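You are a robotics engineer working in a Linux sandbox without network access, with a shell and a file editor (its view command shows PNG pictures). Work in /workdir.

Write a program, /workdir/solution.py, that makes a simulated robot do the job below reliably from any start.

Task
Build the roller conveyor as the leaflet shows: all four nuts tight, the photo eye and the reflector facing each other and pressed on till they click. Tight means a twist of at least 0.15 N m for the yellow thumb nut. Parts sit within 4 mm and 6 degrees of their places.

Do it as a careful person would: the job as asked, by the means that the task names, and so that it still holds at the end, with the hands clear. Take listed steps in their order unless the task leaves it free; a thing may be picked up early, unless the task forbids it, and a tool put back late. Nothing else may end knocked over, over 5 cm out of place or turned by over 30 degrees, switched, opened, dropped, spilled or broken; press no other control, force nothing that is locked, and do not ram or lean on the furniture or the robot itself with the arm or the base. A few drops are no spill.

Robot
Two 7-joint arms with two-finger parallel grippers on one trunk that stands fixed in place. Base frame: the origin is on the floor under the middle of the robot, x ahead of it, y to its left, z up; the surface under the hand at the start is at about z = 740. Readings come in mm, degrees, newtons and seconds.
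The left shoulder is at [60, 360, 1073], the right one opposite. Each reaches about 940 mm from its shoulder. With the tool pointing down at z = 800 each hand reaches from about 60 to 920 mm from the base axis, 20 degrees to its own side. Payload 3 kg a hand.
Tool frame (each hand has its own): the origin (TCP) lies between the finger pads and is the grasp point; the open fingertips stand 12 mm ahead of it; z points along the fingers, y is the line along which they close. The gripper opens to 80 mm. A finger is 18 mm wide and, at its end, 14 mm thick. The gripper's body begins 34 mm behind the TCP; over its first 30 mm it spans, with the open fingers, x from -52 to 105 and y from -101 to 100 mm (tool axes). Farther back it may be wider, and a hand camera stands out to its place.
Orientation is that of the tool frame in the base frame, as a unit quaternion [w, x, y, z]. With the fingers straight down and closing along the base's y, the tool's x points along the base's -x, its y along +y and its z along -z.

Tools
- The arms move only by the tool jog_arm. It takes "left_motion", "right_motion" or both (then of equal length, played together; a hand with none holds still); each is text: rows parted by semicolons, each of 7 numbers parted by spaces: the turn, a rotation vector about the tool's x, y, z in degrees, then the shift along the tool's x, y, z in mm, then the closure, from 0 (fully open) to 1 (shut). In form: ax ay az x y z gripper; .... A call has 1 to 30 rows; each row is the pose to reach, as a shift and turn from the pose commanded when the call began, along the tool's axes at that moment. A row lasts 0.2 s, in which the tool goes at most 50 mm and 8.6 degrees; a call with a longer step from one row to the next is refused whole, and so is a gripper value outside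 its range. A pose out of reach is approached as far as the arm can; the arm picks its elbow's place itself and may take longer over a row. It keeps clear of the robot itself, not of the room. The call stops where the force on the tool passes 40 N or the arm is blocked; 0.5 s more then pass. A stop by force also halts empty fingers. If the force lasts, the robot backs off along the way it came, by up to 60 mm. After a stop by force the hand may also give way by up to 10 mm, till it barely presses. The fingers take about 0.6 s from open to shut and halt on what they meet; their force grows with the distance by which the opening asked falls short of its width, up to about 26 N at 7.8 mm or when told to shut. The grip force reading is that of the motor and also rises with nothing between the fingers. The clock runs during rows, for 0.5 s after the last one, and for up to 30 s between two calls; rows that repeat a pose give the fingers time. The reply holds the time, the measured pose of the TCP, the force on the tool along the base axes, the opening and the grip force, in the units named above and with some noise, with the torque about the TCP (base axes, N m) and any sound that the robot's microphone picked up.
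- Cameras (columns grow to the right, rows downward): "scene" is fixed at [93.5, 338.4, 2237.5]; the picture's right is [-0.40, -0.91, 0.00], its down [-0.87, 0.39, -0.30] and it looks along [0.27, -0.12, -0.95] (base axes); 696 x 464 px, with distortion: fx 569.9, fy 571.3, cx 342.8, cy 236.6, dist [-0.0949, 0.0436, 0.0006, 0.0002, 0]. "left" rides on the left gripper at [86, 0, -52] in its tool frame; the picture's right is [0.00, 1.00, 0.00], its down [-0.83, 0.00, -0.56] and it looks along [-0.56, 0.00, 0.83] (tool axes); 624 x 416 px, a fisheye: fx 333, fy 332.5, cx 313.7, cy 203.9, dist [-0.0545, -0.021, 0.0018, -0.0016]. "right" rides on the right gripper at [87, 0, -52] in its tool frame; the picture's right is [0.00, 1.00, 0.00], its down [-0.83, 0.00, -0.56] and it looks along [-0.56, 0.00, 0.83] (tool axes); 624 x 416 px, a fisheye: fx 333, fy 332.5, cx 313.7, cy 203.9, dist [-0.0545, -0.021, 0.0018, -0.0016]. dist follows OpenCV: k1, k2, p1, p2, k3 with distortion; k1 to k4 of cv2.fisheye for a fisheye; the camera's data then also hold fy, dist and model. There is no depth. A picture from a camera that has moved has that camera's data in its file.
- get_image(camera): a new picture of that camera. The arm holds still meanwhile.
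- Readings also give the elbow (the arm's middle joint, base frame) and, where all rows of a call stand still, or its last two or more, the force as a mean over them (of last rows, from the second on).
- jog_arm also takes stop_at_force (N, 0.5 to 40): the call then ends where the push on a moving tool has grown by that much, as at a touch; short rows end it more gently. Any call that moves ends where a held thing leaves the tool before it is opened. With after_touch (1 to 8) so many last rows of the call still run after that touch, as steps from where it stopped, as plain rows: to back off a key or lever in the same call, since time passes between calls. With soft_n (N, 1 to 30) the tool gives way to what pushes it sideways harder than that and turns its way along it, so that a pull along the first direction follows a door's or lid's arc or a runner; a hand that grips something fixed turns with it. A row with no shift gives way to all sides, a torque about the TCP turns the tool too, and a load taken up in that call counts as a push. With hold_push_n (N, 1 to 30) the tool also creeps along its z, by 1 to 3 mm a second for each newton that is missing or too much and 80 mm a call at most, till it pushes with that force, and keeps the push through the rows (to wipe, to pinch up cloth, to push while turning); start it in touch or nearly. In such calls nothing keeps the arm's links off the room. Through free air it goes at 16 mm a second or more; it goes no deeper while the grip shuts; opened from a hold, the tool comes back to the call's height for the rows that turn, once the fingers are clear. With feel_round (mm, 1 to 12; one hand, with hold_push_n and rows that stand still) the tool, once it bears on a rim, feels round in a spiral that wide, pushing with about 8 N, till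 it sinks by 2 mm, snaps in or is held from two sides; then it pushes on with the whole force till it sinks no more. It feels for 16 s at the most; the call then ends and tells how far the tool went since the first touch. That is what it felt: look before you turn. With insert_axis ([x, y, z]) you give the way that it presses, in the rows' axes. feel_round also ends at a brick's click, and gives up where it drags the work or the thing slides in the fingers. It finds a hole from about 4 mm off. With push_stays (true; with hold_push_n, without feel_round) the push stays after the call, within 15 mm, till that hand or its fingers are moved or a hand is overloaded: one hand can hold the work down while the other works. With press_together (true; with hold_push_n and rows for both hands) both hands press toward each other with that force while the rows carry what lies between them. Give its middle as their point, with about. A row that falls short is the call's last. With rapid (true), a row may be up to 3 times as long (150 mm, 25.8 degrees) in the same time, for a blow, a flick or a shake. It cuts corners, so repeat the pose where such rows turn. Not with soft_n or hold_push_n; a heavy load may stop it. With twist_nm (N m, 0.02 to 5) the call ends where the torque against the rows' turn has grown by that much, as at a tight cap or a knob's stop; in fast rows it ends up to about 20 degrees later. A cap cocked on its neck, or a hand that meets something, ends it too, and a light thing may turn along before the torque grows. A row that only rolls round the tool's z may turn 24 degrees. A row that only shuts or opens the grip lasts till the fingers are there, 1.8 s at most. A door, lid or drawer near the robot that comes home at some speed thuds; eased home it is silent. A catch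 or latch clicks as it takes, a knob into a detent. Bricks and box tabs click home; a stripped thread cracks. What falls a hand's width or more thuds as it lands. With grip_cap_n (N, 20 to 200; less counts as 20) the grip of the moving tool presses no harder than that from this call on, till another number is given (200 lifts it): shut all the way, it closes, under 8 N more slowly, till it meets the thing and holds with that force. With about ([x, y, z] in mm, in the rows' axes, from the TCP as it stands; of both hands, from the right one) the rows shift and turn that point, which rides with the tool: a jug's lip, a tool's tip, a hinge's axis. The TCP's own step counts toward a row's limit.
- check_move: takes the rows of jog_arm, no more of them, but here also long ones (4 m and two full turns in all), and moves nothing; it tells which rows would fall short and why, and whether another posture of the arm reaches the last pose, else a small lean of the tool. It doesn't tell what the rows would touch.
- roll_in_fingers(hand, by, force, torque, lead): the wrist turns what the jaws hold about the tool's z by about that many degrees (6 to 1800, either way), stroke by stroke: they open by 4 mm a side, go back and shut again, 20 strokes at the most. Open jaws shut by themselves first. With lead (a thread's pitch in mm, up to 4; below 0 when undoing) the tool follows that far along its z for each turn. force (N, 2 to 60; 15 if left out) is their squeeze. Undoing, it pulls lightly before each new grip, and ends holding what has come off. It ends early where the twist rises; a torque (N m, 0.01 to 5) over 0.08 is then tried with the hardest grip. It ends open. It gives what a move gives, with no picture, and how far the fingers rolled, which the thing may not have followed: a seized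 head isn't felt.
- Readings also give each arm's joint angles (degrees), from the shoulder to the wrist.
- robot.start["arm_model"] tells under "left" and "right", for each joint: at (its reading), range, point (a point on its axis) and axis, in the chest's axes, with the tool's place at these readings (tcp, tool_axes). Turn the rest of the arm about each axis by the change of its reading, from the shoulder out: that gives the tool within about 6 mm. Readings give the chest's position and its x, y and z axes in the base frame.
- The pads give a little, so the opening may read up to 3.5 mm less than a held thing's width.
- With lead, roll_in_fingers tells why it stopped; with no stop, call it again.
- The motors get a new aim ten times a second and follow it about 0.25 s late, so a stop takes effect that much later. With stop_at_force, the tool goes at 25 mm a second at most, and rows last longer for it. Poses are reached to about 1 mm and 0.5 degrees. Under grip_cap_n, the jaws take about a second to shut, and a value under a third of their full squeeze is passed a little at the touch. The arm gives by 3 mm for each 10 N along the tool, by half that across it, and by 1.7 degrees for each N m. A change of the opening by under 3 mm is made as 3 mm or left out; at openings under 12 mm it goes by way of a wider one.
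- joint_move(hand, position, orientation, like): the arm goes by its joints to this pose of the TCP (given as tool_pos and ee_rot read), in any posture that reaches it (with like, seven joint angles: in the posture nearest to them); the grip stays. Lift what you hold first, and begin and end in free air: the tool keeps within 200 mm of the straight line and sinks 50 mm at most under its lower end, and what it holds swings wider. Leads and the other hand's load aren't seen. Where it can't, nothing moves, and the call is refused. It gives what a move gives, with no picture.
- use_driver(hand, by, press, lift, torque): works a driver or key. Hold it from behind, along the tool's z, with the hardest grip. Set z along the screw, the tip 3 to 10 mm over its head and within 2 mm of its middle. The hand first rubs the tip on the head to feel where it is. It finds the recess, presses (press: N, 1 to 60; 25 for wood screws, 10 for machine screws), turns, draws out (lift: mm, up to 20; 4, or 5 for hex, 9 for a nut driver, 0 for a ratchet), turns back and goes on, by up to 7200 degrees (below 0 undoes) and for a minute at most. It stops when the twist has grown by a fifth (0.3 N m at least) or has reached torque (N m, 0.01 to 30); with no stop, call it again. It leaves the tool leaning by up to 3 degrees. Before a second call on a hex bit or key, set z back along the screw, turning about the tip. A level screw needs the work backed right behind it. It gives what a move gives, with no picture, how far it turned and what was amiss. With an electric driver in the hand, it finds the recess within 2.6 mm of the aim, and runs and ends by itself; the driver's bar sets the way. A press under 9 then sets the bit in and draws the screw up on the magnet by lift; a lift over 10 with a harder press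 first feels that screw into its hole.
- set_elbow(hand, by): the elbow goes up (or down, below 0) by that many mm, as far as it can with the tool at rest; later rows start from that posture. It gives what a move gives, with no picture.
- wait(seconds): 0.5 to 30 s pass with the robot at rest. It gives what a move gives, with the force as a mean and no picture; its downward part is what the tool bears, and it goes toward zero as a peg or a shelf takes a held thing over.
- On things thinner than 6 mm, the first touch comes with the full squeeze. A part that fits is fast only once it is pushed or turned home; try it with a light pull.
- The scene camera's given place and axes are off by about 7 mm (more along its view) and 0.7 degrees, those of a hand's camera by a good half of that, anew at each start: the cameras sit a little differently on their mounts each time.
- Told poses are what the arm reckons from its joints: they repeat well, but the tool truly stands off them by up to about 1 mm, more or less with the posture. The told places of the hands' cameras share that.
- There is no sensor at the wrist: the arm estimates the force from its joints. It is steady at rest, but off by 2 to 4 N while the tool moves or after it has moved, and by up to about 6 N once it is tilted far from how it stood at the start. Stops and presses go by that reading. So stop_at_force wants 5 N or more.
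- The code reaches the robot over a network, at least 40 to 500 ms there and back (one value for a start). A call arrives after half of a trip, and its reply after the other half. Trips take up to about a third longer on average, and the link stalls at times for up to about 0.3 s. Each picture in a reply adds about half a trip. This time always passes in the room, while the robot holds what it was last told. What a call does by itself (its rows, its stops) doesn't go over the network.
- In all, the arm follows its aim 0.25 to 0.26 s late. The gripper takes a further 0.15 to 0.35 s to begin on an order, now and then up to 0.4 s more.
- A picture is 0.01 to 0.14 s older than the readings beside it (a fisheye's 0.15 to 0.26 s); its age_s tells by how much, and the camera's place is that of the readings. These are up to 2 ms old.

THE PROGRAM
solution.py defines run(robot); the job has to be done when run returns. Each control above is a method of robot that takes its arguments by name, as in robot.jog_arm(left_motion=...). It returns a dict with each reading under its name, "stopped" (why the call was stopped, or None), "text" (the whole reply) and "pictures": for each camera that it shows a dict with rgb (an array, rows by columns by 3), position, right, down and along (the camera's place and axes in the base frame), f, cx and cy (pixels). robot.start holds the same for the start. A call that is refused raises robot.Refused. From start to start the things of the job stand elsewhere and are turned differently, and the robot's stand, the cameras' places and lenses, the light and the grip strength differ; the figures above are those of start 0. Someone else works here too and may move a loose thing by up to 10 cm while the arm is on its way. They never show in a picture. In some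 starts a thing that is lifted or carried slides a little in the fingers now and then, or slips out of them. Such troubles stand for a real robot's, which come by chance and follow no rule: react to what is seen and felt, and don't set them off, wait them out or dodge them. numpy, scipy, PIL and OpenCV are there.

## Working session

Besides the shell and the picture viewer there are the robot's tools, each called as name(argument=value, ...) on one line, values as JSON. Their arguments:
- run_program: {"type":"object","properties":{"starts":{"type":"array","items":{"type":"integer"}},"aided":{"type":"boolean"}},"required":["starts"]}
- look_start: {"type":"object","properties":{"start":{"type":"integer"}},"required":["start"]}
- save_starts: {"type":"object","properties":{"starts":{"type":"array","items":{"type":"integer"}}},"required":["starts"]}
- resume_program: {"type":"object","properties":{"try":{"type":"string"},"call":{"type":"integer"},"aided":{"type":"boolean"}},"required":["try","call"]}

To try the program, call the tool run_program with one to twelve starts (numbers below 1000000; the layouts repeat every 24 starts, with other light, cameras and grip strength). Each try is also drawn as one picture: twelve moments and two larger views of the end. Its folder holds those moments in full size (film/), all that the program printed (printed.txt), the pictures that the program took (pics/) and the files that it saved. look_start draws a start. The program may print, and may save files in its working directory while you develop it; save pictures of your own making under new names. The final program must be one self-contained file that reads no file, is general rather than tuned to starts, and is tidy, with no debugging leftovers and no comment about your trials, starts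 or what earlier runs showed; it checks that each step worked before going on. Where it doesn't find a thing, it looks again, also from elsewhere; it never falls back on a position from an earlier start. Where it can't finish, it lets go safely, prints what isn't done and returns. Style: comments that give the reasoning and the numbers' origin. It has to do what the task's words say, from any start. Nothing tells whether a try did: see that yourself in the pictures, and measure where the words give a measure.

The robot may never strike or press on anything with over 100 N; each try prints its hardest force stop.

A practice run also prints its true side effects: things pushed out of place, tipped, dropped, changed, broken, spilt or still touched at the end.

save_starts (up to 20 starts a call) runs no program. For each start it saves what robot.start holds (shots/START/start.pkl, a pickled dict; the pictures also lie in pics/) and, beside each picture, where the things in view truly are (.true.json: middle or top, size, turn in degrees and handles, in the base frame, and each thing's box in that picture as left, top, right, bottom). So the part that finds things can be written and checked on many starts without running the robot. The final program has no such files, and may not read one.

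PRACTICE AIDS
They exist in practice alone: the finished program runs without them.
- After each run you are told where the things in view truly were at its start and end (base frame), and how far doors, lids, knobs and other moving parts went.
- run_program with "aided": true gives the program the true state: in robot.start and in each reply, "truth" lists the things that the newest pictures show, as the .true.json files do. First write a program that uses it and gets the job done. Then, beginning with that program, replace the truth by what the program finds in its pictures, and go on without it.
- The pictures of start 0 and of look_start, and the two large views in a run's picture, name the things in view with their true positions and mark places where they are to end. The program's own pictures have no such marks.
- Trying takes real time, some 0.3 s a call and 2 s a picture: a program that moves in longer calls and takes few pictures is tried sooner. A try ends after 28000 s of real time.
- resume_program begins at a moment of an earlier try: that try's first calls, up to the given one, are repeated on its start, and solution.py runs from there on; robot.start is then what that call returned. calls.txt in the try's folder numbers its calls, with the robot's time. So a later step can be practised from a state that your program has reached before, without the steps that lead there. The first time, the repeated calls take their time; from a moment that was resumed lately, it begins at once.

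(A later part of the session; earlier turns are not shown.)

```bash
cd /workdir; cat src/40_plate.py src/45_shapes.py
```

```text
def darkness(grey, size):
    """How much darker than its surroundings each spot narrower than `size` pixels is, from 0 to 1."""
    around = cv2.morphologyEx(grey, cv2.MORPH_CLOSE, np.ones((size, size), np.uint8))
    return np.clip(1 - grey / np.maximum(around, 25), 0, 1)


def find_plate(view):
    """The plate's pose by sliding its hole pattern over a top view, and the share of holes that fit."""
    xs, ys = np.arange(-330.0, 330), np.arange(-480.0, 480)
    grey = view.rgb.astype(np.float32).mean(2)

    def holes_on(frame):
        uv = view.project(sheet(frame, xs, ys))
        return (np.minimum(darkness(view.sample(grey, uv), 9), 0.4) * view.inside(uv)).astype(np.float32)

    # The grid's spectrum gives its turn and its apparent pitch, and so the plate's distance.
    frame = pose((630, 0, BENCH + PLATE_LEVEL))
    spectrum = np.abs(np.fft.fft2(holes_on(frame), (2048, 2048)))
    yaw, scale = np.meshgrid(np.arange(-40, 40, 0.1), np.arange(0.9, 1.1, 0.002))
    wave = 2048 / (PITCH * scale) * np.exp(1j * np.radians(yaw))
    power = np.prod([ndimage.map_coordinates(spectrum, [w.real, w.imag], order=1, mode="grid-wrap")
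                     for w in (wave, wave * 1j)], 0)
    k = power.argmax()
    level = view.eye[2] + (frame[2, 3] - view.eye[2]) / scale.flat[k]
    frame = pose((630, 0, level), rot(Z, yaw.flat[k]))
    pattern = np.zeros((221, 385), np.float32)
    for x in HOLE_X:
        pattern[int(round(110 + x)), np.round(192 + HOLE_Y).astype(int)] = 1
    # A hole is darker than the sheet half a pitch beside it; shadows and edges cancel out this way.
    pattern = cv2.GaussianBlur(pattern - np.roll(pattern, (6, 6), (0, 1)), (0, 0), 1.0)
    score = cv2.matchTemplate(holes_on(frame), pattern, cv2.TM_CCORR)
    i, j = np.unravel_index(score.argmax(), score.shape)
    plate = register(view, frame @ pose((xs[i + 110], ys[j + 192], 0)))[0]
    if plate is None:
        return None, 0.0
    # The grid repeats, so the match may be whole holes off. The right shift is the one in which
    # holes show just where the bars would not hide them.
    spots = sheet(plate, (np.arange(23) - 11) * PITCH, (np.arange(36) - 17.5) * PITCH)
    middle = view.sample(grey, view.project(spots))
    beside = [view.sample(grey, view.project(spots + plate[:3, :2] @ d)) for d in ((6, 0), (-6, 0), (0, 6), (0, -6))]
    hole = (middle < 0.8 * np.min(beside, 0)) * 2.0 - 1
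    hole *= view.inside(view.project(spots))
    choices = []
    for i in range(9):
        for j in range(9):
            T = plate @ pose(((i - 4) * PITCH, (j - 4) * PITCH, 0))
            seen = ~frame_boxes().moved(T).hide(view.eye, spots[i:i + 15, j:j + 28] + 2 * Z)
            choices.append(((hole[i:i + 15, j:j + 28] * seen).sum() / 420, T))
    score, plate = max(choices, key=lambda c: c[0])
    return plate, score


def register(view, plate):
    """Where the plate is in this view, to about 0.1 mm, given its pose within a third of a pitch.

    Returns the pose and the number of holes it rests on, or (None, 0)."""
    cell = 25
    steps = (np.arange(cell) - cell // 2) * PITCH / cell
    xs, ys = (HOLE_X[:, None] + steps).ravel(), (HOLE_Y[:, None] + steps).ravel()
    holes = sheet(np.eye(4), HOLE_X, HOLE_Y).reshape(-1, 3)
    grey = view.rgb.astype(np.float32).mean(2)
    u, v = np.meshgrid(steps, steps, indexing="ij")
    border = np.maximum(np.abs(u), np.abs(v)) > 4.6

    def cells(image):
        return image.reshape(15, cell, 28, cell).transpose(0, 2, 1, 3).reshape(-1, cell, cell)

    change = np.zeros(6)
    for attempt in range(4):
        T = plate @ nudge(change)
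        uv = view.project(sheet(T, xs, ys))
        top = view.sample(grey, uv)
        seen = cells(view.inside(uv)).all((1, 2))
        if seen.sum() < 20:
            return None, 0
        if attempt == 0:
            mean = cells(darkness(top, 17))[seen].mean(0)
            change[:2] = [np.angle((mean * np.exp(2j * np.pi * w / PITCH)).sum()) * PITCH / (2 * np.pi) for w in (u, v)]
            continue
        patch = cells(top)
        bright = np.maximum(np.median(patch[:, border], 1), 20)[:, None, None]
        dark = 1 - patch / bright
        weight = np.clip(dark - 0.2, 0, 0.4) * ~border
        total = weight.sum((1, 2)) + 1e-6
        du, dv = (weight * u).sum((1, 2)) / total, (weight * v).sum((1, 2)) / total
        area = total / 0.4 * (PITCH / cell) ** 2
        # Only whole holes on a clean piece of sheet count: a half hidden one would seem displaced.
        good = seen & (area > 9) & (area < 34) & (np.percentile(np.abs(dark[:, border]), 96, 1) < 0.22)
        if good.sum() < 14:
            return None, 0
        found = view.project(apply(T, holes + np.c_[du, dv, 0 * du]))[good]

        def error(c):
            # The weak pull toward the given pose only matters where few holes are seen.
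            return np.r_[(view.project(apply(plate @ nudge(c), holes[good])) - found).ravel(), c[:3] / 15, c[3:] / 1.5]

        fit = least_squares(error, change, loss="cauchy", f_scale=0.4)
        change = fit.x
        count = int((norm(fit.fun[:-6].reshape(-1, 2)) < 0.6).sum())
    return (plate @ nudge(change), count) if count >= 14 else (None, 0)


def fit_mount(sightings):
    """The plate's pose and the camera's error on its mount, from (camera pose, plate as it seemed) pairs.

    The scales are the scatter of single sightings and, for the mount, what the task says of it."""
    def plate(x):
        return pose(x[:3], rot(Z, x[3]))

    def error(x):
        misses = [inv(plate(x)) @ T @ nudge(x[4:]) @ inv(T) @ seen for T, seen in sightings]
        misses = [np.r_[M[:3, 3] / 0.3, turn_vector(M[:3, :3]) / 0.1] for M in misses]
        return np.r_[np.ravel(misses), (x[2] - BENCH - PLATE_LEVEL) / 2, x[4:] / [3, 3, 7, 0.3, 0.3, 0.3]]

    first = sightings[0][1]
    x = least_squares(error, np.r_[first[:3, 3], heading(first[:3, 0]), np.zeros(6)], loss="soft_l1").x
    return plate(x), nudge(x[4:])
class Prism:
    """A convex piece of a part: its face planes, and sample points on its edges and faces."""

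    def __init__(self, outline, low, high, colour, T=np.eye(4)):
        a = np.c_[outline, np.zeros(len(outline))]
        b = np.roll(a, -1, 0)
        side = np.cross(b - a, Z) / norm(b - a)[:, None]
        edges, faces = [], []           # (point, tangent, one face's normal, the other's), (point, normal)

        def steps(length, spacing):
            n = max(int(length / spacing), 1)
            return (np.arange(n) + 0.5) / n

        marks = np.diff(np.r_[0, np.cumsum(norm(b - a))] // 3)      # about one edge point in 3 mm all round
        for i, n in enumerate(side):
            length = norm(b[i] - a[i])
            if high - low > 1:
                edges += [(a[i] + Z * (low + s * (high - low)), Z, side[i - 1], n) for s in steps(high - low, 3)]
                if length > 5 or (i % 3 == 0 and len(a) > 8):
                    faces += [(a[i] + t * (b[i] - a[i]) + Z * (low + s * (high - low)), n)
                              for s in steps(high - low, 5) for t in steps(length, 5)]
            for z, cap in ((low, -Z), (high, Z)) if marks[i] or high - low < 1 else ():
                edges += [(a[i] + t * (b[i] - a[i]) + z * Z, (b[i] - a[i]) / length, n, cap) for t in steps(length, 3)]
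        corner, span = a.min(0), a.max(0) - a.min(0)
        for p in (corner + span * (s, t, 0) for s in steps(span[0], 4) for t in steps(span[1], 4)):
            if (((p - a) * side).sum(1) < -1).all():
                faces += [(p + low * Z, -Z), (p + high * Z, Z)]
        self.edges, self.faces = np.array(edges) @ T[:3, :3].T, np.array(faces).reshape(-1, 2, 3) @ T[:3, :3].T
        self.edges[:, 0] += T[:3, 3]
        self.faces[:, 0] += T[:3, 3]
        self.normals = np.vstack([side, -Z, Z]) @ T[:3, :3].T
        self.offsets = np.r_[(side * a).sum(1), -low, high] + self.normals @ T[:3, 3]
        self.colour = colour
        middle, half = T @ pose(corner + span / 2 + Z * (low + high) / 2), (span + Z * (high - low)) / 2
        # Two crossed boxes cover a thick drum more closely than one.
        cuts = [(1, 0.71, 1), (0.71, 1, 1)] if len(a) > 8 and half[0] > 9 and half[2] > 2 else [(1, 1, 1)]
        self.boxes = Boxes((middle, half * cut) for cut in cuts if half.min() > 0.5)

    def hides(self, eye, points):
        room, rate = self.offsets - 0.02 - self.normals @ eye, (points - eye) @ self.normals.T + 1e-9
        t = room / rate
        enter, leave = np.where(rate < 0, t, 0).max(1), np.where(rate > 0, t, 9).min(1)
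        return (enter < leave) & (enter < 0.999)


def block(xs, ys, zs, colour, bevel=0.0):
    corners = np.array([(xs[0], ys[0]), (xs[1], ys[0]), (xs[1], ys[1]), (xs[0], ys[1])], float)
    if bevel:
        corners = [c + bevel * unit(corners[(i + d) % 4] - c) for i, c in enumerate(corners) for d in (-1, 1)]
    return Prism(corners, *zs, colour)


def drum(radius, axis, span, colour, at=(0, 0, 0)):
    angle = np.arange(30) * np.pi / 15
    R = np.eye(3) if axis is Z else rot(Y, 90)
    return Prism(radius * np.c_[np.cos(angle), np.sin(angle)], *span, colour, pose(at, R))


class Shape:
    """A part's form as prisms. Those thinner than a millimetre are marks on it, such as the mouth of a hole."""

    def __init__(self, *pieces):
        self.pieces = pieces
        self.boxes = sum((p.boxes for p in pieces), Boxes())
        self.edges = np.vstack([p.edges for p in pieces])
        self.faces = np.vstack([p.faces for p in pieces])
        self.edge_colour = np.concatenate([np.full(len(p.edges), p.colour) for p in pieces])
        self.face_colour = np.concatenate([np.full(len(p.faces), p.colour) for p in pieces])

    def open_to(self, view, T, points, screens):
        eye = apply(inv(T), view.eye)
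        seen = view.sees(apply(T, points) + 0.8 * unit(view.eye - T[:3, 3]), screens)
        for piece in self.pieces:
            seen &= ~piece.hides(eye, points)
        return seen

    def outline(self, view, T, screens):
        """The edge points that show: place, outward direction in the picture, and the colour inside the rim."""
        p, tangent, one, other = self.edges.transpose(1, 0, 2)
        toward = unit(apply(inv(T), view.eye) - p)
        a, b = (one * toward).sum(1), (other * toward).sum(1)
        rim = (a > 0) != (b > 0)
        crease = (np.minimum(a, b) > 0.25) & ((one * other).sum(1) < 0.5)
        keep = np.flatnonzero(rim | crease)
        keep = keep[self.open_to(view, T, p[keep], screens)]
        uv = view.project(apply(T, p[keep]))
        along = unit(view.project(apply(T, p[keep] + 0.1 * tangent[keep])) - uv)
        normal = along[:, ::-1] * (1, -1)
        outward = view.project(apply(T, p[keep] + 0.1 * (one + other)[keep])) - uv
        normal *= np.sign((normal * outward).sum(1) + 1e-12)[:, None]
        return p[keep], normal, self.edge_colour[keep] * rim[keep]

    def exposure(self, view, T, screens):
        """The share of the part's near side that the picture shows."""
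        p, n = self.faces.transpose(1, 0, 2)
        facing = p[(unit(apply(inv(T), view.eye) - p) * n).sum(1) > 0.3]
        return self.open_to(view, T, facing, screens).mean()

    def likeness(self, views, T, screens=None, alone=False):
        """How well the part's colours show where it would be (0 to 1), and how many points of it are in view."""
        found, colours = [np.zeros(0)], [np.zeros(0, int)]
        for view in views:
            p, n = self.faces.transpose(1, 0, 2)
            keep = np.flatnonzero(((unit(apply(inv(T), view.eye) - p) * n).sum(1) > 0.3) & (self.face_colour != ANY))
            keep = keep[self.open_to(view, T, p[keep], screens)]
            for colour in set(self.face_colour[keep]):
                mine = p[keep[self.face_colour[keep] == colour]]
                found.append(view.sample(view.tint[colour], view.project(apply(T, mine))[None])[0])
                colours.append(np.full(len(mine), colour))
            if alone:
                p, normal, colour = self.outline(view, T, screens)
                main = self.pieces[0].colour
                beyond = view.project(apply(T, p)) + normal * 3 * view.focal / norm(view.eye - T[:3, 3])
                if (colour == main).any():
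                    found.append(1 - view.sample(view.tint[main], beyond[None, colour == main])[0])
                    colours.append(np.full(len(found[-1]), ANY))
        found, colours = np.concatenate(found), np.concatenate(colours)
        if not len(found):
            return 0.0, 0
        # Small patches of another colour, like the lens, tell a part's ends apart, so they count for more.
        weight = 1 / np.sqrt(np.bincount(colours)[colours] + 5)
        return float(found @ weight / weight.sum()), len(found)


def fit(shape, T, views, doubt, axes=np.eye(3), screens=None):
    """Moves a shape from the pose T till its edges lie on those of the pictures.

    doubt is how far T may be off along and about `axes` (mm, degrees; 0 holds it fixed). Returns the
    pose and the share of edge points that found an edge, or (T, 0) if too little of it is in view."""
    doubt = np.array(doubt, float)
    free = np.flatnonzero(doubt)
    centre = pose(T[:3, 3], axes)
    dice = np.random.default_rng(0)

    def posed(x):
        change = np.zeros(6)
        change[free] = x * doubt[free]
        return centre @ nudge(change) @ inv(centre) @ T

    x, share = np.zeros(len(free)), 0.0
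    for width in (1.0, 0.3, 0.0, 0.0):
        traces = [(view, *shape.outline(view, posed(x), screens)) for view in views]
        traces = [t for t in traces if len(t[1]) > 3]
        if sum(len(t[1]) for t in traces) < 12:
            return T, 0.0
        here, near = posed(x), [posed(x + 0.01 * e) for e in np.eye(len(x))]
        slopes = np.vstack([np.stack([((view.project(apply(N, p)) - view.project(apply(here, p))) * normal).sum(1)
                                      for N in near], 1) for view, p, normal, _ in traces]) / 0.01
        reach = int(np.clip(2.5 * width * np.percentile(norm(slopes), 90), 4, 60))
        strength, evidence = (np.vstack(e) for e in zip(*(
            across_edges(view, view.project(apply(here, p)), normal, colour, reach) for view, p, normal, colour in traces)))
        rows = np.arange(len(slopes))
        if width:
            # A random search that narrows round its best guesses is not caught by a stray edge nearby.
            step, spread = np.zeros(len(x)), np.full(len(x), width)
            for _ in range(5):
                blur = max(0.25 * np.median(norm(slopes * spread)), 0.6)
                profile = ndimage.gaussian_filter1d(evidence, 2 * blur, axis=1) * np.sqrt(1 + blur * blur)
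                tries = step + spread * dice.standard_normal((500, len(x)))
                at = np.clip(np.rint(2 * (tries @ slopes.T + reach)).astype(int), 0, 4 * reach)
                score = profile[rows, at].mean(1) - 0.004 * ((x + tries) ** 2).sum(1)
                best = tries[np.argsort(-score)[:20]]
                step, spread = best[:6].mean(0), 0.3 * spread + 0.8 * best.std(0)
        else:
            offsets = np.arange(-2 * reach, 2 * reach + 1) / 2
            peak = np.clip((strength * np.exp(-offsets ** 2 / 8)).argmax(1), 3, len(offsets) - 4)
            hill = strength[rows[:, None], peak[:, None] + np.arange(-3, 4)]
            hill = np.maximum(hill - 0.5 * hill.max(1, keepdims=True), 1e-6)
            miss = offsets[peak] + hill @ np.arange(-3, 4) / 2 / hill.sum(1)
            sure, step = np.clip(evidence[rows, peak], 0, 1), np.zeros(len(x))
            for _ in range(6):
                # Neighbouring points err together, so each counts as if it were good to only 2 pixels.
                weight = sure / (1 + ((miss - slopes @ step) / 0.6) ** 2) / 4
                step = np.linalg.solve(slopes.T @ (weight[:, None] * slopes) + np.eye(len(x)), slopes.T @ (weight * miss) - x)
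            share = float(((np.abs(miss - slopes @ step) < 1.2) & (sure > 0.2)).mean())
        x = x + step
    return posed(x), share


def across_edges(view, uv, normal, colours, reach):
    """On lines across the edge points, in half pixels: the picture's slope, and the evidence for this edge."""
    lines = uv[:, None] + np.arange(-2 * reach - 3, 2 * reach + 4)[:, None] / 2 * normal[:, None]
    rgb = view.sample(view.smooth, lines)
    strength = norm(rgb[:, 4:-2] - rgb[:, 2:-4])
    evidence = strength / (strength + 0.05 * (norm(rgb[:, 3:-3]) + 60))
    for colour in set(colours) - {ANY}:
        mine = colours == colour
        tint = view.sample(view.tint[colour], lines[mine])
        evidence[mine] = 0.7 * evidence[mine] + 0.6 * (tint[:, :-6] - tint[:, 6:])
    return strength, evidence * view.inside(lines[:, 3:-3])
```

```bash
cd /workdir; cat src/50_parts.py src/55_search.py
```

```text
CORNERS = np.array(list(product((-1, 1), repeat=3)))
UPRIGHT = np.eye(3)


class Kind:
    """A sort of part.

    rests: the turns in which it can lie; twins: the turns that leave it looking the same;
    bulk: the half sizes of its body without pins or tabs; grips: (the hand's pose in the part's
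    frame, the width between the pads, a cost, whether the part can be mounted in this grip);
    rise: how far over its seat it is clear of the frame; push: the force that seats it."""

    def __init__(self, name, count, colour, shape, rests, twins=(UPRIGHT,), bulk=(), grips=(), rise=0.0, push=0.0):
        self.name, self.count, self.colour, self.shape, self.rests = name, count, colour, shape, rests
        self.twins = np.array([pose(R=R) for R in twins])
        self.bulk, self.rise, self.push = np.array(bulk, float), rise, push
        self.grips, self.widths, self.costs, self.mounts = (np.array([grip[i] for grip in grips]) for i in range(4))
        self.corners = np.vstack([apply(B, half * CORNERS) for B, half in shape.boxes.items])

    def lying(self, R, x=0.0, y=0.0, level=BENCH):
        return pose((x, y, level - (self.corners @ R[2]).min()), R)


PITCHES = (0, -15, 15, -30, 30, -45, 45)
END_FOR_END = (UPRIGHT, rot(Z, 180))


def roller(name, count, colour):
    ends = [drum(radius, X, sorted((s * a, s * b)), tint)
            for s in (-1, 1) for radius, a, b, tint in ((10.4, 40, 43, BLACK), (3, 43, 56.5, ANY))]
    # With the TCP 5 mm over the axle the fingers just pass between two rollers in their slots.
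    grips = [(pose((x, 0, z), hand_down(0, pitch)), 22, (x / 35) ** 2 + (z - 5) / 4, True)
             for x in (0, -14, 14, -28, 28) for z in (5, 7) for pitch in PITCHES]
    return Kind(name, count, colour, Shape(drum(11, X, (-40, 40), colour), *ends), [UPRIGHT],
                [rot(X, roll) @ R for roll in (0, -8, 8, -15, 15) for R in END_FOR_END], (43, 11, 11), grips, 17, 6)


def sensor(name, colour, shape, face, thickness):
    """The sensors lie on their sides and stand on the posts, so the hand takes them at a slant."""
    def around(centre, R, width, cost, mounts):
        return [(pose(centre, R @ rot(Y, pitch)) @ pose((0, 0, -6.5)), width, cost, mounts) for pitch in range(0, 360, 15)]

    grips = []
    for R in END_FOR_END:
        for z, cost in ((4.5, 0), (9, 0.4)):
            grips += around((face, 0, z), R @ rot(Z, 90), thickness, cost, True)
            grips += around((0, 0, z), R, 24, cost, True)
    for R in (rot(X, 90), rot(X, -90)):
        grips += around((0, 0, 0), R, 42, 0.5, False)
    rests = [rot(Y, 90) @ rot(Z, turn) for turn in (90, -90, 0, 180)] + [UPRIGHT, rot(X, 180)]
    return Kind(name, 1, colour, shape, rests, bulk=(12 + 2 * face, 12, 21), grips=grips, rise=15, push=15)


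# The parts as measured in close pictures. Long ones lie along their x; the two sensors stand along
# their z and look along their x.
BLUE_ROLLER, GREY_ROLLER = roller("blue roller", 2, BLUE), roller("grey roller", 6, GREY)
RAIL = Kind(
    "guide rail", 2, WHITE,
    Shape(block((-148, 148), (-7, 7), (-8, 8), WHITE),
          *(drum(3.7, Z, (z - 0.1, z + 0.1), ANY, (x, 0, 0)) for x in (-114, 114) for z in (-8, 8))),
    [UPRIGHT, rot(X, 90)], END_FOR_END, (148, 7, 8),
    # Held off its middle toward the camera, the rail shows its near hole in the picture.
    [(pose((x, 0, 9), hand_down(0, pitch)), 14, ((x + 30) / 35) ** 2, x < 0 and abs(pitch) < 20)
     for x in (-38, -54, -70, 0) for pitch in PITCHES], 28, 8)
NUT = Kind(
    "thumb nut", 4, YELLOW,
    Shape(drum(12.3, Z, (-3.5, 8), YELLOW), drum(7, Z, (-8, -3.5), ANY), drum(3.1, Z, (8, 8.1), ANY)),
    [UPRIGHT, rot(X, 180), rot(Y, 90)], [rot(Z, yaw) for yaw in range(0, 360, 10)], (12.3, 12.3, 8),
    [(pose((0, 0, z), hand_down(0, pitch)), 24.6, (z - 7) / 4, pitch == 0) for z in (7, 9.5) for pitch in PITCHES], 13, 5)
STOP = Kind(
    "end stop", 1, RED,
    Shape(block((-45, 45), (-10, 10), (-23.7, 23.7), RED),
          *(block(xs, (-4, 4), (-12.9, 3.4), RED) for xs in ((-58, -45), (45, 58)))),
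    [UPRIGHT, rot(X, 90), rot(X, 180)], END_FOR_END, (45, 10, 23.7),
    [(pose((x, 0, 17), hand_down(0, pitch)), 20, (x / 20) ** 2, abs(x) < 20 and abs(pitch) < 20)
     for x in (0, -16, 16, -32, 32) for pitch in PITCHES], 18, 15)
EYE = sensor("photo eye", BLACK, Shape(
    block((-11.8, 11.8), (-12, 12), (-21, 20.6), BLACK, 1.2), drum(9, X, (11.8, 16), RED, (0, 0, 7))), 2.1, 27.8)
REFLECTOR = sensor("reflector", ORANGE, Shape(
    block((-11.8, 11.8), (-12, 12), (-21, -11), ORANGE, 1.2), block((-6.6, 6.8), (-12, 12), (-11, 21), ORANGE),
    block((6.8, 7.1), (-10, 10), (-7.5, 19), GREY)), 0.2, 13.7)
TRAY = Kind("tray", 2, WOOD, Shape(block((-90, 90), (-39, 39), (-4, 4), WOOD)), [UPRIGHT])
TRAY_PEGS = Boxes(box((-80, 80), ys, (4, 9)) for ys in ((-37, -25), (25, 37)))
ROLLERS, SENSORS = (BLUE_ROLLER, GREY_ROLLER), (REFLECTOR, EYE)
PARTS = (RAIL, STOP, REFLECTOR, NUT, BLUE_ROLLER, GREY_ROLLER, EYE)


class Thing:
    def __init__(self, kind, T):
        self.kind, self.T = kind, T
        self.misses = 0         # failed tries to take it; each asks for more room at the next

    def boxes(self):
        return (self.kind.shape.boxes + (TRAY_PEGS if self.kind is TRAY else Boxes())).moved(self.T)


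def all_boxes(things):
    return sum((thing.boxes() for thing in things), Boxes())


def leaflet_steps(blue_slots, reflector_side):
    """Steps 2 to 7 of the leaflet: for each sort of part its seats in the frame, in working order."""
    # Each grey roller goes next to one that is in, so that few have to pass between two neighbours.
    grey_slots = sorted(set(range(8)) - set(blue_slots), key=lambda i: min(abs(i - j) for j in blue_slots))
    middle = np.mean(STUD_Y)

    def post(side):
        return [pose((side * POST_X, POST_Y, POST_SEAT + 21), rot(Z, 90 + 90 * side))]

    return [(BLUE_ROLLER, [pose((0, SLOT_Y[i], AXLE)) for i in blue_slots]),
            (GREY_ROLLER, [pose((0, SLOT_Y[i], AXLE)) for i in grey_slots]),
            (RAIL, [pose((x, middle, BAR_TOP + 8), rot(Z, 90)) for x in (BAR_X, -BAR_X)]),
            (NUT, [pose((x, y, BAR_TOP + 24)) for x in (BAR_X, -BAR_X) for y in STUD_Y]),
            (STOP, [pose((0, STOP_Y, STOP_SEAT + 23.7))]),
            (REFLECTOR, post(reflector_side)), (EYE, post(-reflector_side))]
class Chart:
    """The pictures laid over one another on a level, in the frame's axes, to search for outlines in."""
    STEP = 2.0

    def __init__(self, views, plate, level, xs, ys, screens):
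        self.xs, self.ys = np.arange(*xs, self.STEP), np.arange(*ys, self.STEP)
        self.frame = pose((*plate[:2, 3], level), plate[:3, :3])
        points = sheet(self.frame, self.xs, self.ys)
        self.layers = []
        for view in views:
            toward = view.eye - points
            # A steep, near view shows a thing best and displaces its top least.
            weight = view.sees(points, screens) * (toward[..., 2] / norm(toward)) ** 6 * (400 / toward[..., 2]) ** 2
            self.layers.append((view, view.project(points), weight.astype(np.float32)))
        self.weight = sum(layer[2] for layer in self.layers)

    def shows(self, *colours):
        """From 1 where one of the colours shows to -1 where none does; 0 where nothing was seen."""
        total = sum(weight * view.sample(np.minimum(sum(view.tint[c] for c in colours), 1), uv)
                    for view, uv, weight in self.layers)
        return (2 * total - self.weight) / (self.weight + 1e-3)

    def peaks(self, image, stencil, reach, yaws, count, least):
        """The poses at which stencil(x, y) fits the image best, with their scores."""
        grid = np.arange(-reach, reach + 1, self.STEP)
        best, turn = np.full(image.shape, -9, np.float32), np.zeros(image.shape)
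        for yaw in yaws:
            kernel = stencil(*(sheet(np.eye(4), grid, grid) @ rot(Z, yaw)).transpose(2, 0, 1)[:2])
            score = cv2.filter2D(image, -1, kernel.astype(np.float32), borderType=cv2.BORDER_CONSTANT)
            turn[score > best] = yaw
            best = np.maximum(best, score)
        tops = np.argwhere((best == ndimage.maximum_filter(best, 9)) & (best > least))
        tops = sorted(map(tuple, tops), key=lambda k: -best[k])[:count]
        return [self.frame @ pose((self.xs[i], self.ys[j], 0), rot(Z, turn[i, j])) for i, j in tops]


def patch(length, width):
    """A stencil for a patch of this size that stands apart; a perfect fit scores 1."""
    def stencil(x, y):
        out = np.maximum(np.abs(x) - length / 2, np.abs(y) - width / 2)
        inside, around = out < -1, (out > 3) & (out < 9)
        return 0.65 * inside / inside.sum() - 0.35 * around / around.sum()
    return stencil


def best_views(views, point, screens, count=3):
    def merit(view):
        toward = view.eye - point
        around = point + 14 * np.array([X, -X, Y, -Y, Z])
        return view.sees(around, screens).mean() ** 3 * (toward[2] / norm(toward)) ** 2 / norm(toward)
    ranked = sorted(((merit(view), i) for i, view in enumerate(views)), reverse=True)
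    return [views[i] for m, i in ranked[:count] if m > 0.08 * ranked[0][0]]


def settle_on(kind, T, views, screens, doubt=4.0):
    """Fits a loose thing near the pose T. Returns its pose and how well it shows there (0 to 1)."""
    flat = pose(R=rot(Z, heading(T[:3, 0])))[:3, :3]
    spin = 0 if kind is NUT and abs(T[2, 2]) > 0.9 else min(25 * doubt / np.abs(kind.corners).max(), 12)
    # A roller may have an end on a tray; all else lies flat.
    lift, tilt = (0.3, 0) if kind not in ROLLERS else (3, 3) if len(views) > 1 else (0.5, 0.5)
    T, share = fit(kind.shape, T, views, [doubt, doubt, lift, 0, tilt, spin], flat, screens)
    return T, np.sqrt(share * kind.shape.likeness(views, T, screens)[0])


def recognise(kind, spot, views, screens):
    """The best pose of this kind of thing at a spot that the chart suggests, and its score."""
    views = best_views(views, spot[:3, 3], screens)
    if not views:
        return spot, 0.0
    yaws = range(0, 360, 20) if kind in SENSORS else (0, 180) if kind is STOP else (0,)
    levels = (BENCH, BENCH + 8) if kind in ROLLERS else (BENCH,)
    guesses = [kind.lying(spot[:3, :3] @ rot(Z, yaw) @ rest, *spot[:2, 3], level)
               for rest in kind.rests for yaw in yaws for level in levels]
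    if len(guesses) > 8:
        guesses = sorted(guesses, key=lambda T: -kind.shape.likeness(views[:2], T, screens, alone=True)[0])[:8]
    fits = [settle_on(kind, T, views, screens) for T in guesses]
    return max(fits, key=lambda f: f[1] + 0.02 * (abs(f[0][2] @ np.r_[kind.rests[0][2], 0]) > 0.9))


def find_things(chart, views, wanted, known, screens):
    """Searches the chart for wanted[kind] more things of each kind, apart from those already known."""
    found = []
    for kind, count in wanted.items():
        if count <= 0:
            continue
        length, width = np.abs(kind.rests[0] @ np.ptp(kind.corners, axis=0))[:2]
        length = length if kind in (RAIL, NUT, TRAY) or kind in SENSORS else 88
        yaws = (0,) if kind is NUT else np.arange(0, 180, min(500 / length, 15))
        image = chart.shows(kind.colour)
        taken = all_boxes(t for t in known + found if t.kind is not TRAY)
        points = sheet(chart.frame, chart.xs, chart.ys)
        for B, half in taken.items:
            image[(np.abs((points - B[:3, 3]) @ B[:3, :3]) < half + 3 + 20 * np.abs(B[2, :3])).all(-1)] = 0 if kind is TRAY else -0.3
        spots = chart.peaks(image, patch(length, width), 2 * int(np.hypot(length, width) / 4) + 12, yaws, 2 * count + 4, 0.3)
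        for spot in spots:
            others = all_boxes(t for t in known + found if (t.kind is TRAY) == (kind is TRAY))
            if count and others.gap(spot[:3, 3] - 5 * Z) > 4:
                T, score = recognise(kind, spot, views, screens + (Boxes() if kind is not TRAY else taken))
                if score > 0.6 and others.gap(T[:3, 3]) > 4:
                    found.append(Thing(kind, T))
                    found[-1].score = score
                    count -= 1
    return found


LEAFLET = Shape(block((0, 2), (-210.5, 210.5), (0, 297), WHITE))        # an A3 sheet, leaning back 28 degrees


def find_leaflet(chart, views, screens):
    """The leaflet's pose, by its lower edge: white behind it, and bench before it and beside it."""
    def stencil(x, y):
        inside = (np.abs(y) < 208) & (x > 1) & (x < 14)
        around = ((np.abs(y) < 208) & (x < -1) & (x > -9)) | ((np.abs(np.abs(y) - 228) < 14) & (np.abs(x) < 14))
        return 0.5 * inside / inside.sum() - 0.5 * around / around.sum()

    fits = [fit(LEAFLET, pose((*spot[:2, 3], BENCH), spot[:3, :3] @ rot(Y, 28.3)), views, [3, 6, 0, 0, 0.3, 1.2], screens=screens)
            for spot in chart.peaks(chart.shows(WHITE, GREY), stencil, 246, np.arange(-35, 36, 1.0), 2, 0.4)]
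    T, share = max(fits, key=lambda f: f[1], default=(None, 0))
    return T if share > 0.5 else None


def read_leaflet(view, leaflet):
    """From the panel FROM ABOVE: the slots of the blue rollers, and the side (x) of the reflector's post.

    The panel draws the frame at 0.345 of its size, and its four yellow nuts serve as marks."""
    def on_panel(x, y, shift):
        drawn = np.stack(np.broadcast_arrays(0, 0.345 * y - 135.2, 0.345 * x + 46.7), -1)
        return apply(leaflet, drawn + shift)

    def colour_at(image, points):
        return view.sample(image, view.project(points)) * view.sees(points)

    shifts = np.array(list(product([0], np.arange(-12, 12.1, 0.5), np.arange(-8, 8.1, 0.5))))
    nuts = np.array([(x + a, y + b) for x in (-BAR_X, BAR_X) for y in STUD_Y for a, b in ((7, 0), (-7, 0), (0, 7), (0, -7))])
    shade = shades(view.rgb) - view.bench.astype(np.float32)
    blueness = shade[..., 1] - shade[..., 0] + 0.37
    marks = -colour_at(blueness, on_panel(*nuts.T, shifts[:, None])).clip(-1, 0).reshape(-1, 4, 4).mean(2)
    k = marks.sum(1).argmax()
    slots = colour_at(blueness, on_panel(np.arange(-30, 31, 5.0), SLOT_Y[:, None], shifts[k])).mean(1)
    posts = colour_at(blueness, on_panel(np.array([[-POST_X], [POST_X]]), POST_Y + np.arange(-6, 7, 3.0), shifts[k])).mean(1)
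    order = np.argsort(-slots)
    if marks[k].min() < 0.25 or slots[order[1]] - slots[order[2]] < 0.25 or abs(posts[0] - posts[1]) < 0.3:
        return None
    return sorted(order[:2]), 1 if posts[1] < posts[0] else -1
```

```bash
cd /workdir; cat src/60_planner.py src/65_pilot.py
```

```text
PARK = {"left": pose((380, 420, 1100), hand_down(0, -10)), "right": pose((380, -370, 1100), hand_down(0, -10))}
GROUND = Boxes([box((-2000, 2000), (-2000, 2000), (BENCH - 200, BENCH))])
COLUMNS = Boxes(box((-100, 150), (y - 90, y + 90), (BENCH, 1160)) for y in (-360, 360))      # under the shoulders
FINGER_PLAY = 6.0       # the least by which the fingers open wider than a part that they come down on


class Site:
    """What is known of the bench and the things on it."""

    def __init__(self):
        self.plate = self.bench = None
        self.loose, self.mounted = [], []
        # Until they are found, the frame counts as a layer all over the bench and the leaflet as its far part.
        self.frame = Boxes([box((0, 1200), (-900, 900), (BENCH, 860))])
        self.tall = Boxes([box((780, 1200), (-900, 900), (BENCH, 1005))])
        self.walls = Boxes()
        self.lost = []          # where things were last that have gone from their places

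    def things(self, *but):
        return self.frame + self.tall + all_boxes(t for t in self.loose + self.mounted if t not in but)

    def obstacles(self, *but):
        return self.things(*but) + self.walls + COLUMNS

    def around(self, arm):
        """What an arm's links may meet: the tall things, and the other arm where it waits."""
        other = PARK["right" if arm.side == "left" else "left"]
        return self.tall + self.walls + Boxes([box((-330, 115), (-110, 110), (-15, 330))]).moved(pose(other[:3, 3]))

    def on_bench(self, points, margin):
        T, half = self.bench
        return (np.abs(apply(inv(T), points))[..., :2] < half[:2] - margin).all(-1)

    def strike_off(self, thing):
        self.loose.remove(thing)
        self.lost.append((thing.kind, thing.T[:3, 3]))

    def missing(self):
        return {kind: kind.count - sum(t.kind is kind for t in self.loose + self.mounted) for kind in (TRAY,) + PARTS}


Carry = namedtuple("Carry", "cost thing arm width take target")     # take: the hand's pose; target: the part's
Push = namedtuple("Push", "cost thing arm start stroke")


class Planner:
    """Chooses grips and pushes. Everything stands on the bench, so a free pose is free from above too."""

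    def __init__(self, site, arms):
        self.site, self.arms = site, arms

    def effort(self, arm, poses):
        """A cost for the arm's posture at each pose; infinite where it doesn't reach or has no room."""
        costs = np.full(len(poses), np.inf)
        near = np.flatnonzero(norm(poses[:, :3, 3] - 207 * poses[:, :3, 2] - arm.kin.shoulder) < 830)
        if len(near):
            q, reached = arm.kin.solve(poses[near])
            costs[near] = np.where(reached & (arm.kin.gap(q, self.site.around(arm)) > 10), arm.kin.strain(q), np.inf)
        return costs

    def holds(self, kind, T, obstacles, usable=True, least=1.5, seated=False):
        """For each arm and each of the kind's grips: the cost of holding a part at the pose T, and the hand's pose."""
        H = T @ kind.twins[:, None] @ kind.grips
        cost = np.where((lean(H) < 62) & usable, kind.costs + (lean(H) / 45) ** 2, np.inf)
        own = kind.shape.boxes.moved(T) + GROUND
        for width in set(kind.widths):
            mine = np.isfinite(cost) & (kind.widths == width)
            # The seats leave little room by design, but there the hand's place is known best.
            hand = hand_boxes(width + (2 if seated else FINGER_PLAY))
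            room = hand.clearance(H[mine], obstacles, 8.0)
            free = room > (0.5 if seated else least)
            free[free] = hand.clearance(H[mine][free], own, 2.0) > (0.5 if seated else 1.4)
            cost[mine] += np.where(free, (0.5 if seated else 3) * (1 - room / 8) ** 2, np.inf)
        some, grips, result = np.isfinite(cost), np.arange(len(kind.grips)), {}
        for arm in self.arms:
            total = cost.copy()
            total[some] += self.effort(arm, H[some])
            result[arm] = total.min(0), H[total.argmin(0), grips]
        return result

    def seat_holds(self, kind, seat):
        return self.holds(kind, self.site.plate @ seat, self.site.obstacles(), kind.mounts, seated=True)

    def takes(self, thing, T, obstacles):
        return self.holds(thing.kind, T, obstacles, least=1.5 + min(thing.misses, 4))

    def link(self, thing, takes, puts):
        """The cheapest way to take a thing and put it down with one arm in one grip, or None."""
        ways = [((takes[arm][0] + puts[arm][0] - thing.kind.costs), arm) for arm in self.arms]
        costs, arm = min(ways, key=lambda way: way[0].min())
        k = costs.argmin()
        if not np.isfinite(costs[k]):
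            return None
        take, put = takes[arm][1][k], puts[arm][1][k]
        return Carry(costs[k] + thing.misses, thing, arm, thing.kind.widths[k], take, put @ inv(take) @ thing.T)

    def worth(self, thing, T, obstacles, seat=None):
        """The cost of taking a thing at the pose T, and of mounting it: 5 more if that needs a change of grip."""
        takes = self.takes(thing, T, obstacles)
        taking = min(costs.min() for costs, _ in takes.values())
        direct = self.link(thing, takes, seat) if seat else None
        return min(direct.cost if direct else np.inf, taking + (5 if seat else 0))

    def set_aside(self, thing, seat=None, away_from=None):
        """Carries a thing to a free spot: one from which it can be mounted, or one out of another's way."""
        kind, site, obstacles = thing.kind, self.site, self.site.obstacles(thing)
        takes = self.takes(thing, thing.T, obstacles)
        usable = np.isfinite(np.minimum(*(costs for costs, _ in takes.values())))
        if not usable.any():
            return None
        spots = sheet(pose((*site.plate[:2, 3], BENCH + 5), site.plate[:3, :3]),
                      np.arange(-300, 301, 15.0), np.arange(-510, 511, 15.0)).reshape(-1, 3)
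        spots = spots[site.on_bench(spots, 45) & (away_from.boxes().gap(spots) > 150 if away_from else True)]
        room = obstacles.gap(spots)
        # Open ground is best, and near the frame both arms reach.
        merit = np.where(room > 32, np.minimum(room, 75) / 25 - norm(spots - site.plate[:3, 3]) / 200, -np.inf)
        rests = kind.rests[:2] + [UPRIGHT] if kind in SENSORS else kind.rests[:1]
        yaws = range(0, 30 if kind is NUT else 360 if kind in SENSORS else 180, 30)
        best = None
        for tried in range(14):
            if not np.isfinite(merit.max()) or (best and best.cost < 4 + tried):
                break
            spot = spots[merit.argmax()]
            merit[norm(spots - spot) < 60] = -np.inf
            for rest, yaw in product(rests, yaws):
                T = kind.lying(site.plate[:3, :3] @ rot(Z, yaw) @ rest, *spot[:2])
                if (kind.shape.boxes.clearance(T[None], obstacles)[0] < 15 or not site.on_bench(apply(T, kind.corners), 25).all()
                        or away_from and kind.shape.boxes.clearance(T[None], away_from.boxes(), 140.0)[0] < 140):
                    continue
                carry = self.link(thing, takes, self.holds(kind, T, obstacles, usable, 4.0))
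                if not carry or (best and carry.cost > best.cost):
                    continue
                onward = self.link(thing, self.holds(kind, T, obstacles, least=5.0), seat) if seat else None
                if onward or not seat:
                    carry = carry._replace(cost=carry.cost + (onward.cost if onward else 0))
                    best = carry if not best or carry.cost < best.cost else best
        return best

    def pushes(self, thing, T, obstacles):
        """For each side of a part at the pose T, the pushes that are free, from the shortest to the longest."""
        kind, hand, least = thing.kind, hand_boxes(0), 1.0 + 0.5 * min(thing.misses, 3)
        lengths = np.array([12, 24, 36, 50, 65, 80, 100, 120, 145, 170, 200.0])
        own = kind.shape.boxes.moved(T) + GROUND
        for yaw in range(0, 360, 45 if kind is NUT else 90):
            D = level_frame(T) @ pose(R=rot(Z, yaw))
            way = D[:3, 0]
            # The part may graze things on its way, as it may do already where it lies.
            places = np.array([shifted(T, length * way) for length in np.r_[0, lengths]])
            room = kind.shape.boxes.clearance(places, obstacles, 1.0)
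            free = (room[1:] > min(room[0], 0) - 2.5) & [self.site.on_bench(apply(P, kind.corners), 20).all() for P in places[1:]]
            if not free[0]:
                continue
            starts, costs = pushing_poses(*(kind.bulk if kind is NUT else np.abs(D[:3, :3].T @ T[:3, :3]) @ kind.bulk).round(1))
            starts = D @ starts
            good = hand.clearance(starts, obstacles, 2.6) > least
            good[good] = hand.clearance(starts[good], own, 1.1) > 1
            good[good] = hand.clearance(shifted_all(starts[good], 3 * way), own, 0.0) > -0.5
            starts, costs = starts[good], costs[good]
            efforts = np.array([self.effort(arm, starts) for arm in self.arms])
            best = np.argsort(costs + efforts.min(0))[:40]
            starts, costs, efforts = starts[best], costs[best], efforts[:, best]
            room, side = hand.clearance(starts, obstacles, 6.0), []
            for length in lengths[:np.cumprod(free).sum()]:
                ends = shifted_all(starts, (length + 3) * way)
                room = np.minimum(room, hand.clearance(ends, obstacles, 6.0))
                efforts = np.maximum(efforts, [self.effort(arm, ends) for arm in self.arms])
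                total = np.where(room > least, costs + efforts + 2 * (1 - room / 6) ** 2 + length / 80, np.inf)
                if not np.isfinite(total).any():
                    break
                a, k = np.unravel_index(total.argmin(), total.shape)
                side.append(Push(total[a, k] + thing.misses, thing, self.arms[a], starts[k], (length + 3) * way))
            yield side

    def free_by_pushing(self, thing, T, obstacles, seat=None, depth=1):
        """The first of at most `depth` pushes after which the thing can be gripped, or None."""
        options = []
        for side in self.pushes(thing, T, obstacles):
            for push in side if depth == 1 else side[::-3]:
                there = shifted(T, push.stroke - 3 * unit(push.stroke))
                if depth == 1:
                    rest = self.worth(thing, there, obstacles, seat)
                else:
                    rest = (self.free_by_pushing(thing, there, obstacles, seat, depth - 1) or [np.inf])[0]
                options.append(push._replace(cost=push.cost + rest))
                if rest < 2:
                    break
        return cheapest(options)

    def next_move(self, things, seat_pose):
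        """What to do next to get one of the things into the seat, and whether that move mounts it."""
        site = self.site
        seat = self.seat_holds(things[0].kind, seat_pose)
        direct = cheapest(self.link(t, self.takes(t, t.T, site.obstacles(t)), seat) for t in things)
        if direct and direct.cost < 7:
            return direct, True
        move = cheapest(self.set_aside(t, seat) for t in things)
        if not move or move.cost > 9:
            pushes = [self.free_by_pushing(t, t.T, site.obstacles(t), seat) for t in things]
            # A push has to bring a gain, or a thing might go to and fro.
            move = cheapest([move] + [p for p in pushes if p and p.cost < self.worth(p.thing, p.thing.T, site.obstacles(p.thing), seat)])
        if direct and (not move or direct.cost < move.cost + 3):
            return direct, True
        return move, False

    def precaution(self, kind, seats):
        """A move that frees a thing which would be boxed in once the parts of this step are in their seats."""
        site = self.site
        later = site.obstacles(*(t for t in site.loose if t.kind is not TRAY)) + all_boxes(Thing(kind, site.plate @ S) for S in seats)
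        for thing in site.loose:
            if thing.kind is not TRAY and not self.obtainable(thing, later):
                move = self.set_aside(thing) or self.free_by_pushing(thing, thing.T, site.obstacles(thing))
                if move:
                    return move
        return None

    def obtainable(self, thing, obstacles):
        return np.isfinite(self.worth(thing, thing.T, obstacles)) or self.free_by_pushing(thing, thing.T, obstacles)

    def make_room(self, things):
        """A move for things that can be neither gripped nor pushed free as they lie."""
        site = self.site
        pairs = [(thing.boxes().clearance(np.eye(4)[None], other.boxes(), 200.0)[0], thing, other)
                 for thing in things for other in site.loose if other is not thing and other.kind is not TRAY]
        pairs = [pair[1:] for pair in sorted(pairs, key=lambda pair: pair[0]) if pair[0] < 130]
        for thing, other in pairs:
            move = self.obtainable(thing, site.obstacles(thing, other)) and self.set_aside(other, away_from=thing)
            if move:
                return move
        move = None
        for thing in things:
            move = move or self.free_by_pushing(thing, thing.T, site.obstacles(thing), depth=2)
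        for thing, other in pairs:
            move = move or self.set_aside(other, away_from=thing)
        for _, other in pairs:
            if not np.isfinite(self.worth(other, other.T, site.obstacles(other))):
                move = move or self.free_by_pushing(other, other.T, site.obstacles(other))
        return move


@cache
def pushing_poses(length, width, height):
    """Poses of the shut hand 3 mm behind a box of these half sizes, to push it along x, with their costs."""
    pads = np.array(list(product(np.linspace(-9, 9, 13), np.linspace(-14, 14, 15), np.linspace(-7, 12, 20))))
    slants = (0, -10, 10, -20, 20, -30, 30, -40, 40)
    poses, costs = [], []
    for yaw, sideways, forward in product(range(0, 360, 90), slants[:7], slants):
        R = rot(X, sideways) @ rot(Y, forward) @ hand_down(yaw)
        points = pads @ R.T
        # The least depth still clears the plate behind a rail; pushed higher up than it is long, a part tips.
        for depth in (d for d in (3.3, 6.5, 9.2, 17, 32) if 2 < 2 * height - d < 2 * length):
            up = height - depth - points[:, 2].min()
            low = points[points[:, 2] + up < height]
            front = low[low[:, 0] > low[:, 0].max() - 1, 1]
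            if np.ptp(front) > min(10, width):          # pushed at one point, it would turn
                poses.append(pose((-length - 3 - low[:, 0].max(), -(front.min() + front.max()) / 2, up), R))
                costs.append((sideways / 25) ** 2 + (forward / 40) ** 2 + 4 / depth)
    return np.array(poses).reshape(-1, 4, 4), np.array(costs)


def cheapest(moves):
    return min((move for move in moves if move and np.isfinite(move.cost)), key=lambda move: move.cost, default=None)


def shifted_all(poses, d):
    return pose(d) @ poses
class Pilot:
    """Takes the hands through free air. One arm works at a time while the other waits at its side."""

    def __init__(self, site, arms):
        self.site, self.arms = site, arms

    def travel(self, arm, T):
        self.park(*(other for other in self.arms if other is not arm))
        self.fly(arm, T)

    def park(self, *arms):
        for arm in sorted(arms, key=lambda arm: abs(arm.T[1, 3])):
            if apart(arm.T, PARK[arm.side])[0] > 10:
                self.fly(arm, PARK[arm.side])

    def fly(self, arm, T):
        """Straight up, across at the lowest height that is clear, and straight down to T."""
        for level, inward in product(range(860, 1141, 40), (0, 100)):
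            up, over = raised(arm.aim, level), raised(T, level)
            # Beside a wall or the leaflet the hand first draws in, to have room for turning.
            start, end = (shifted(P, inward * unit(((480, 0, 0) - P[:3, 3]) * (1, 1, 0))) for P in (up, over))
            sides = np.array([shifted(P, share * (Q - P)[:3, 3]) for P, Q in ((up, start), (over, end)) for share in (0, 0.3, 0.6, 1)])
            if not self.is_clear(arm, sides):
                continue
            (first,), _ = arm.kin.solve(start[None], arm.q)
            last, reached = arm.kin.solve(np.array([end, over]))
            if not (reached.all() and self.can_swing(arm, first, last[0])):
                continue
            self.straight(arm, up, start)
            if self.can_swing(arm, arm.q, last[0]):
                # Hops of at most 60 degrees a joint keep the arm close to the path that was checked.
                hops = int(np.abs((last[0] - arm.q) * (1, 1, 1, 1, 1, 1, 0.5)).max() / 60) + 1
                for q in np.linspace(arm.q, last[0], hops + 1)[1:-1]:
                    arm.swing(arm.kin.poses(q[None])[0], q)
                arm.swing(end, last[0])
                return self.straight(arm, over, T)
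        raise Setback(f"the {arm.side} arm has no free way")

    @staticmethod
    def straight(arm, *poses):
        for T in poses:
            if apart(arm.aim, T)[0] > 0.5:
                arm.move(T, 150)

    def is_clear(self, arm, poses):
        body = arm.body()
        return (body.clearance(poses, self.site.things(arm.load), 18.0).min() > 17
                and body.clearance(poses, self.site.around(arm) + COLUMNS, 1.0).min() > 0)

    def can_swing(self, arm, first, last):
        path = np.linspace(first, last, int(np.abs(last - first).max() / 3) + 2)
        return arm.kin.gap(path, self.site.around(arm)).min() > -10 and self.is_clear(arm, arm.kin.poses(path))
```

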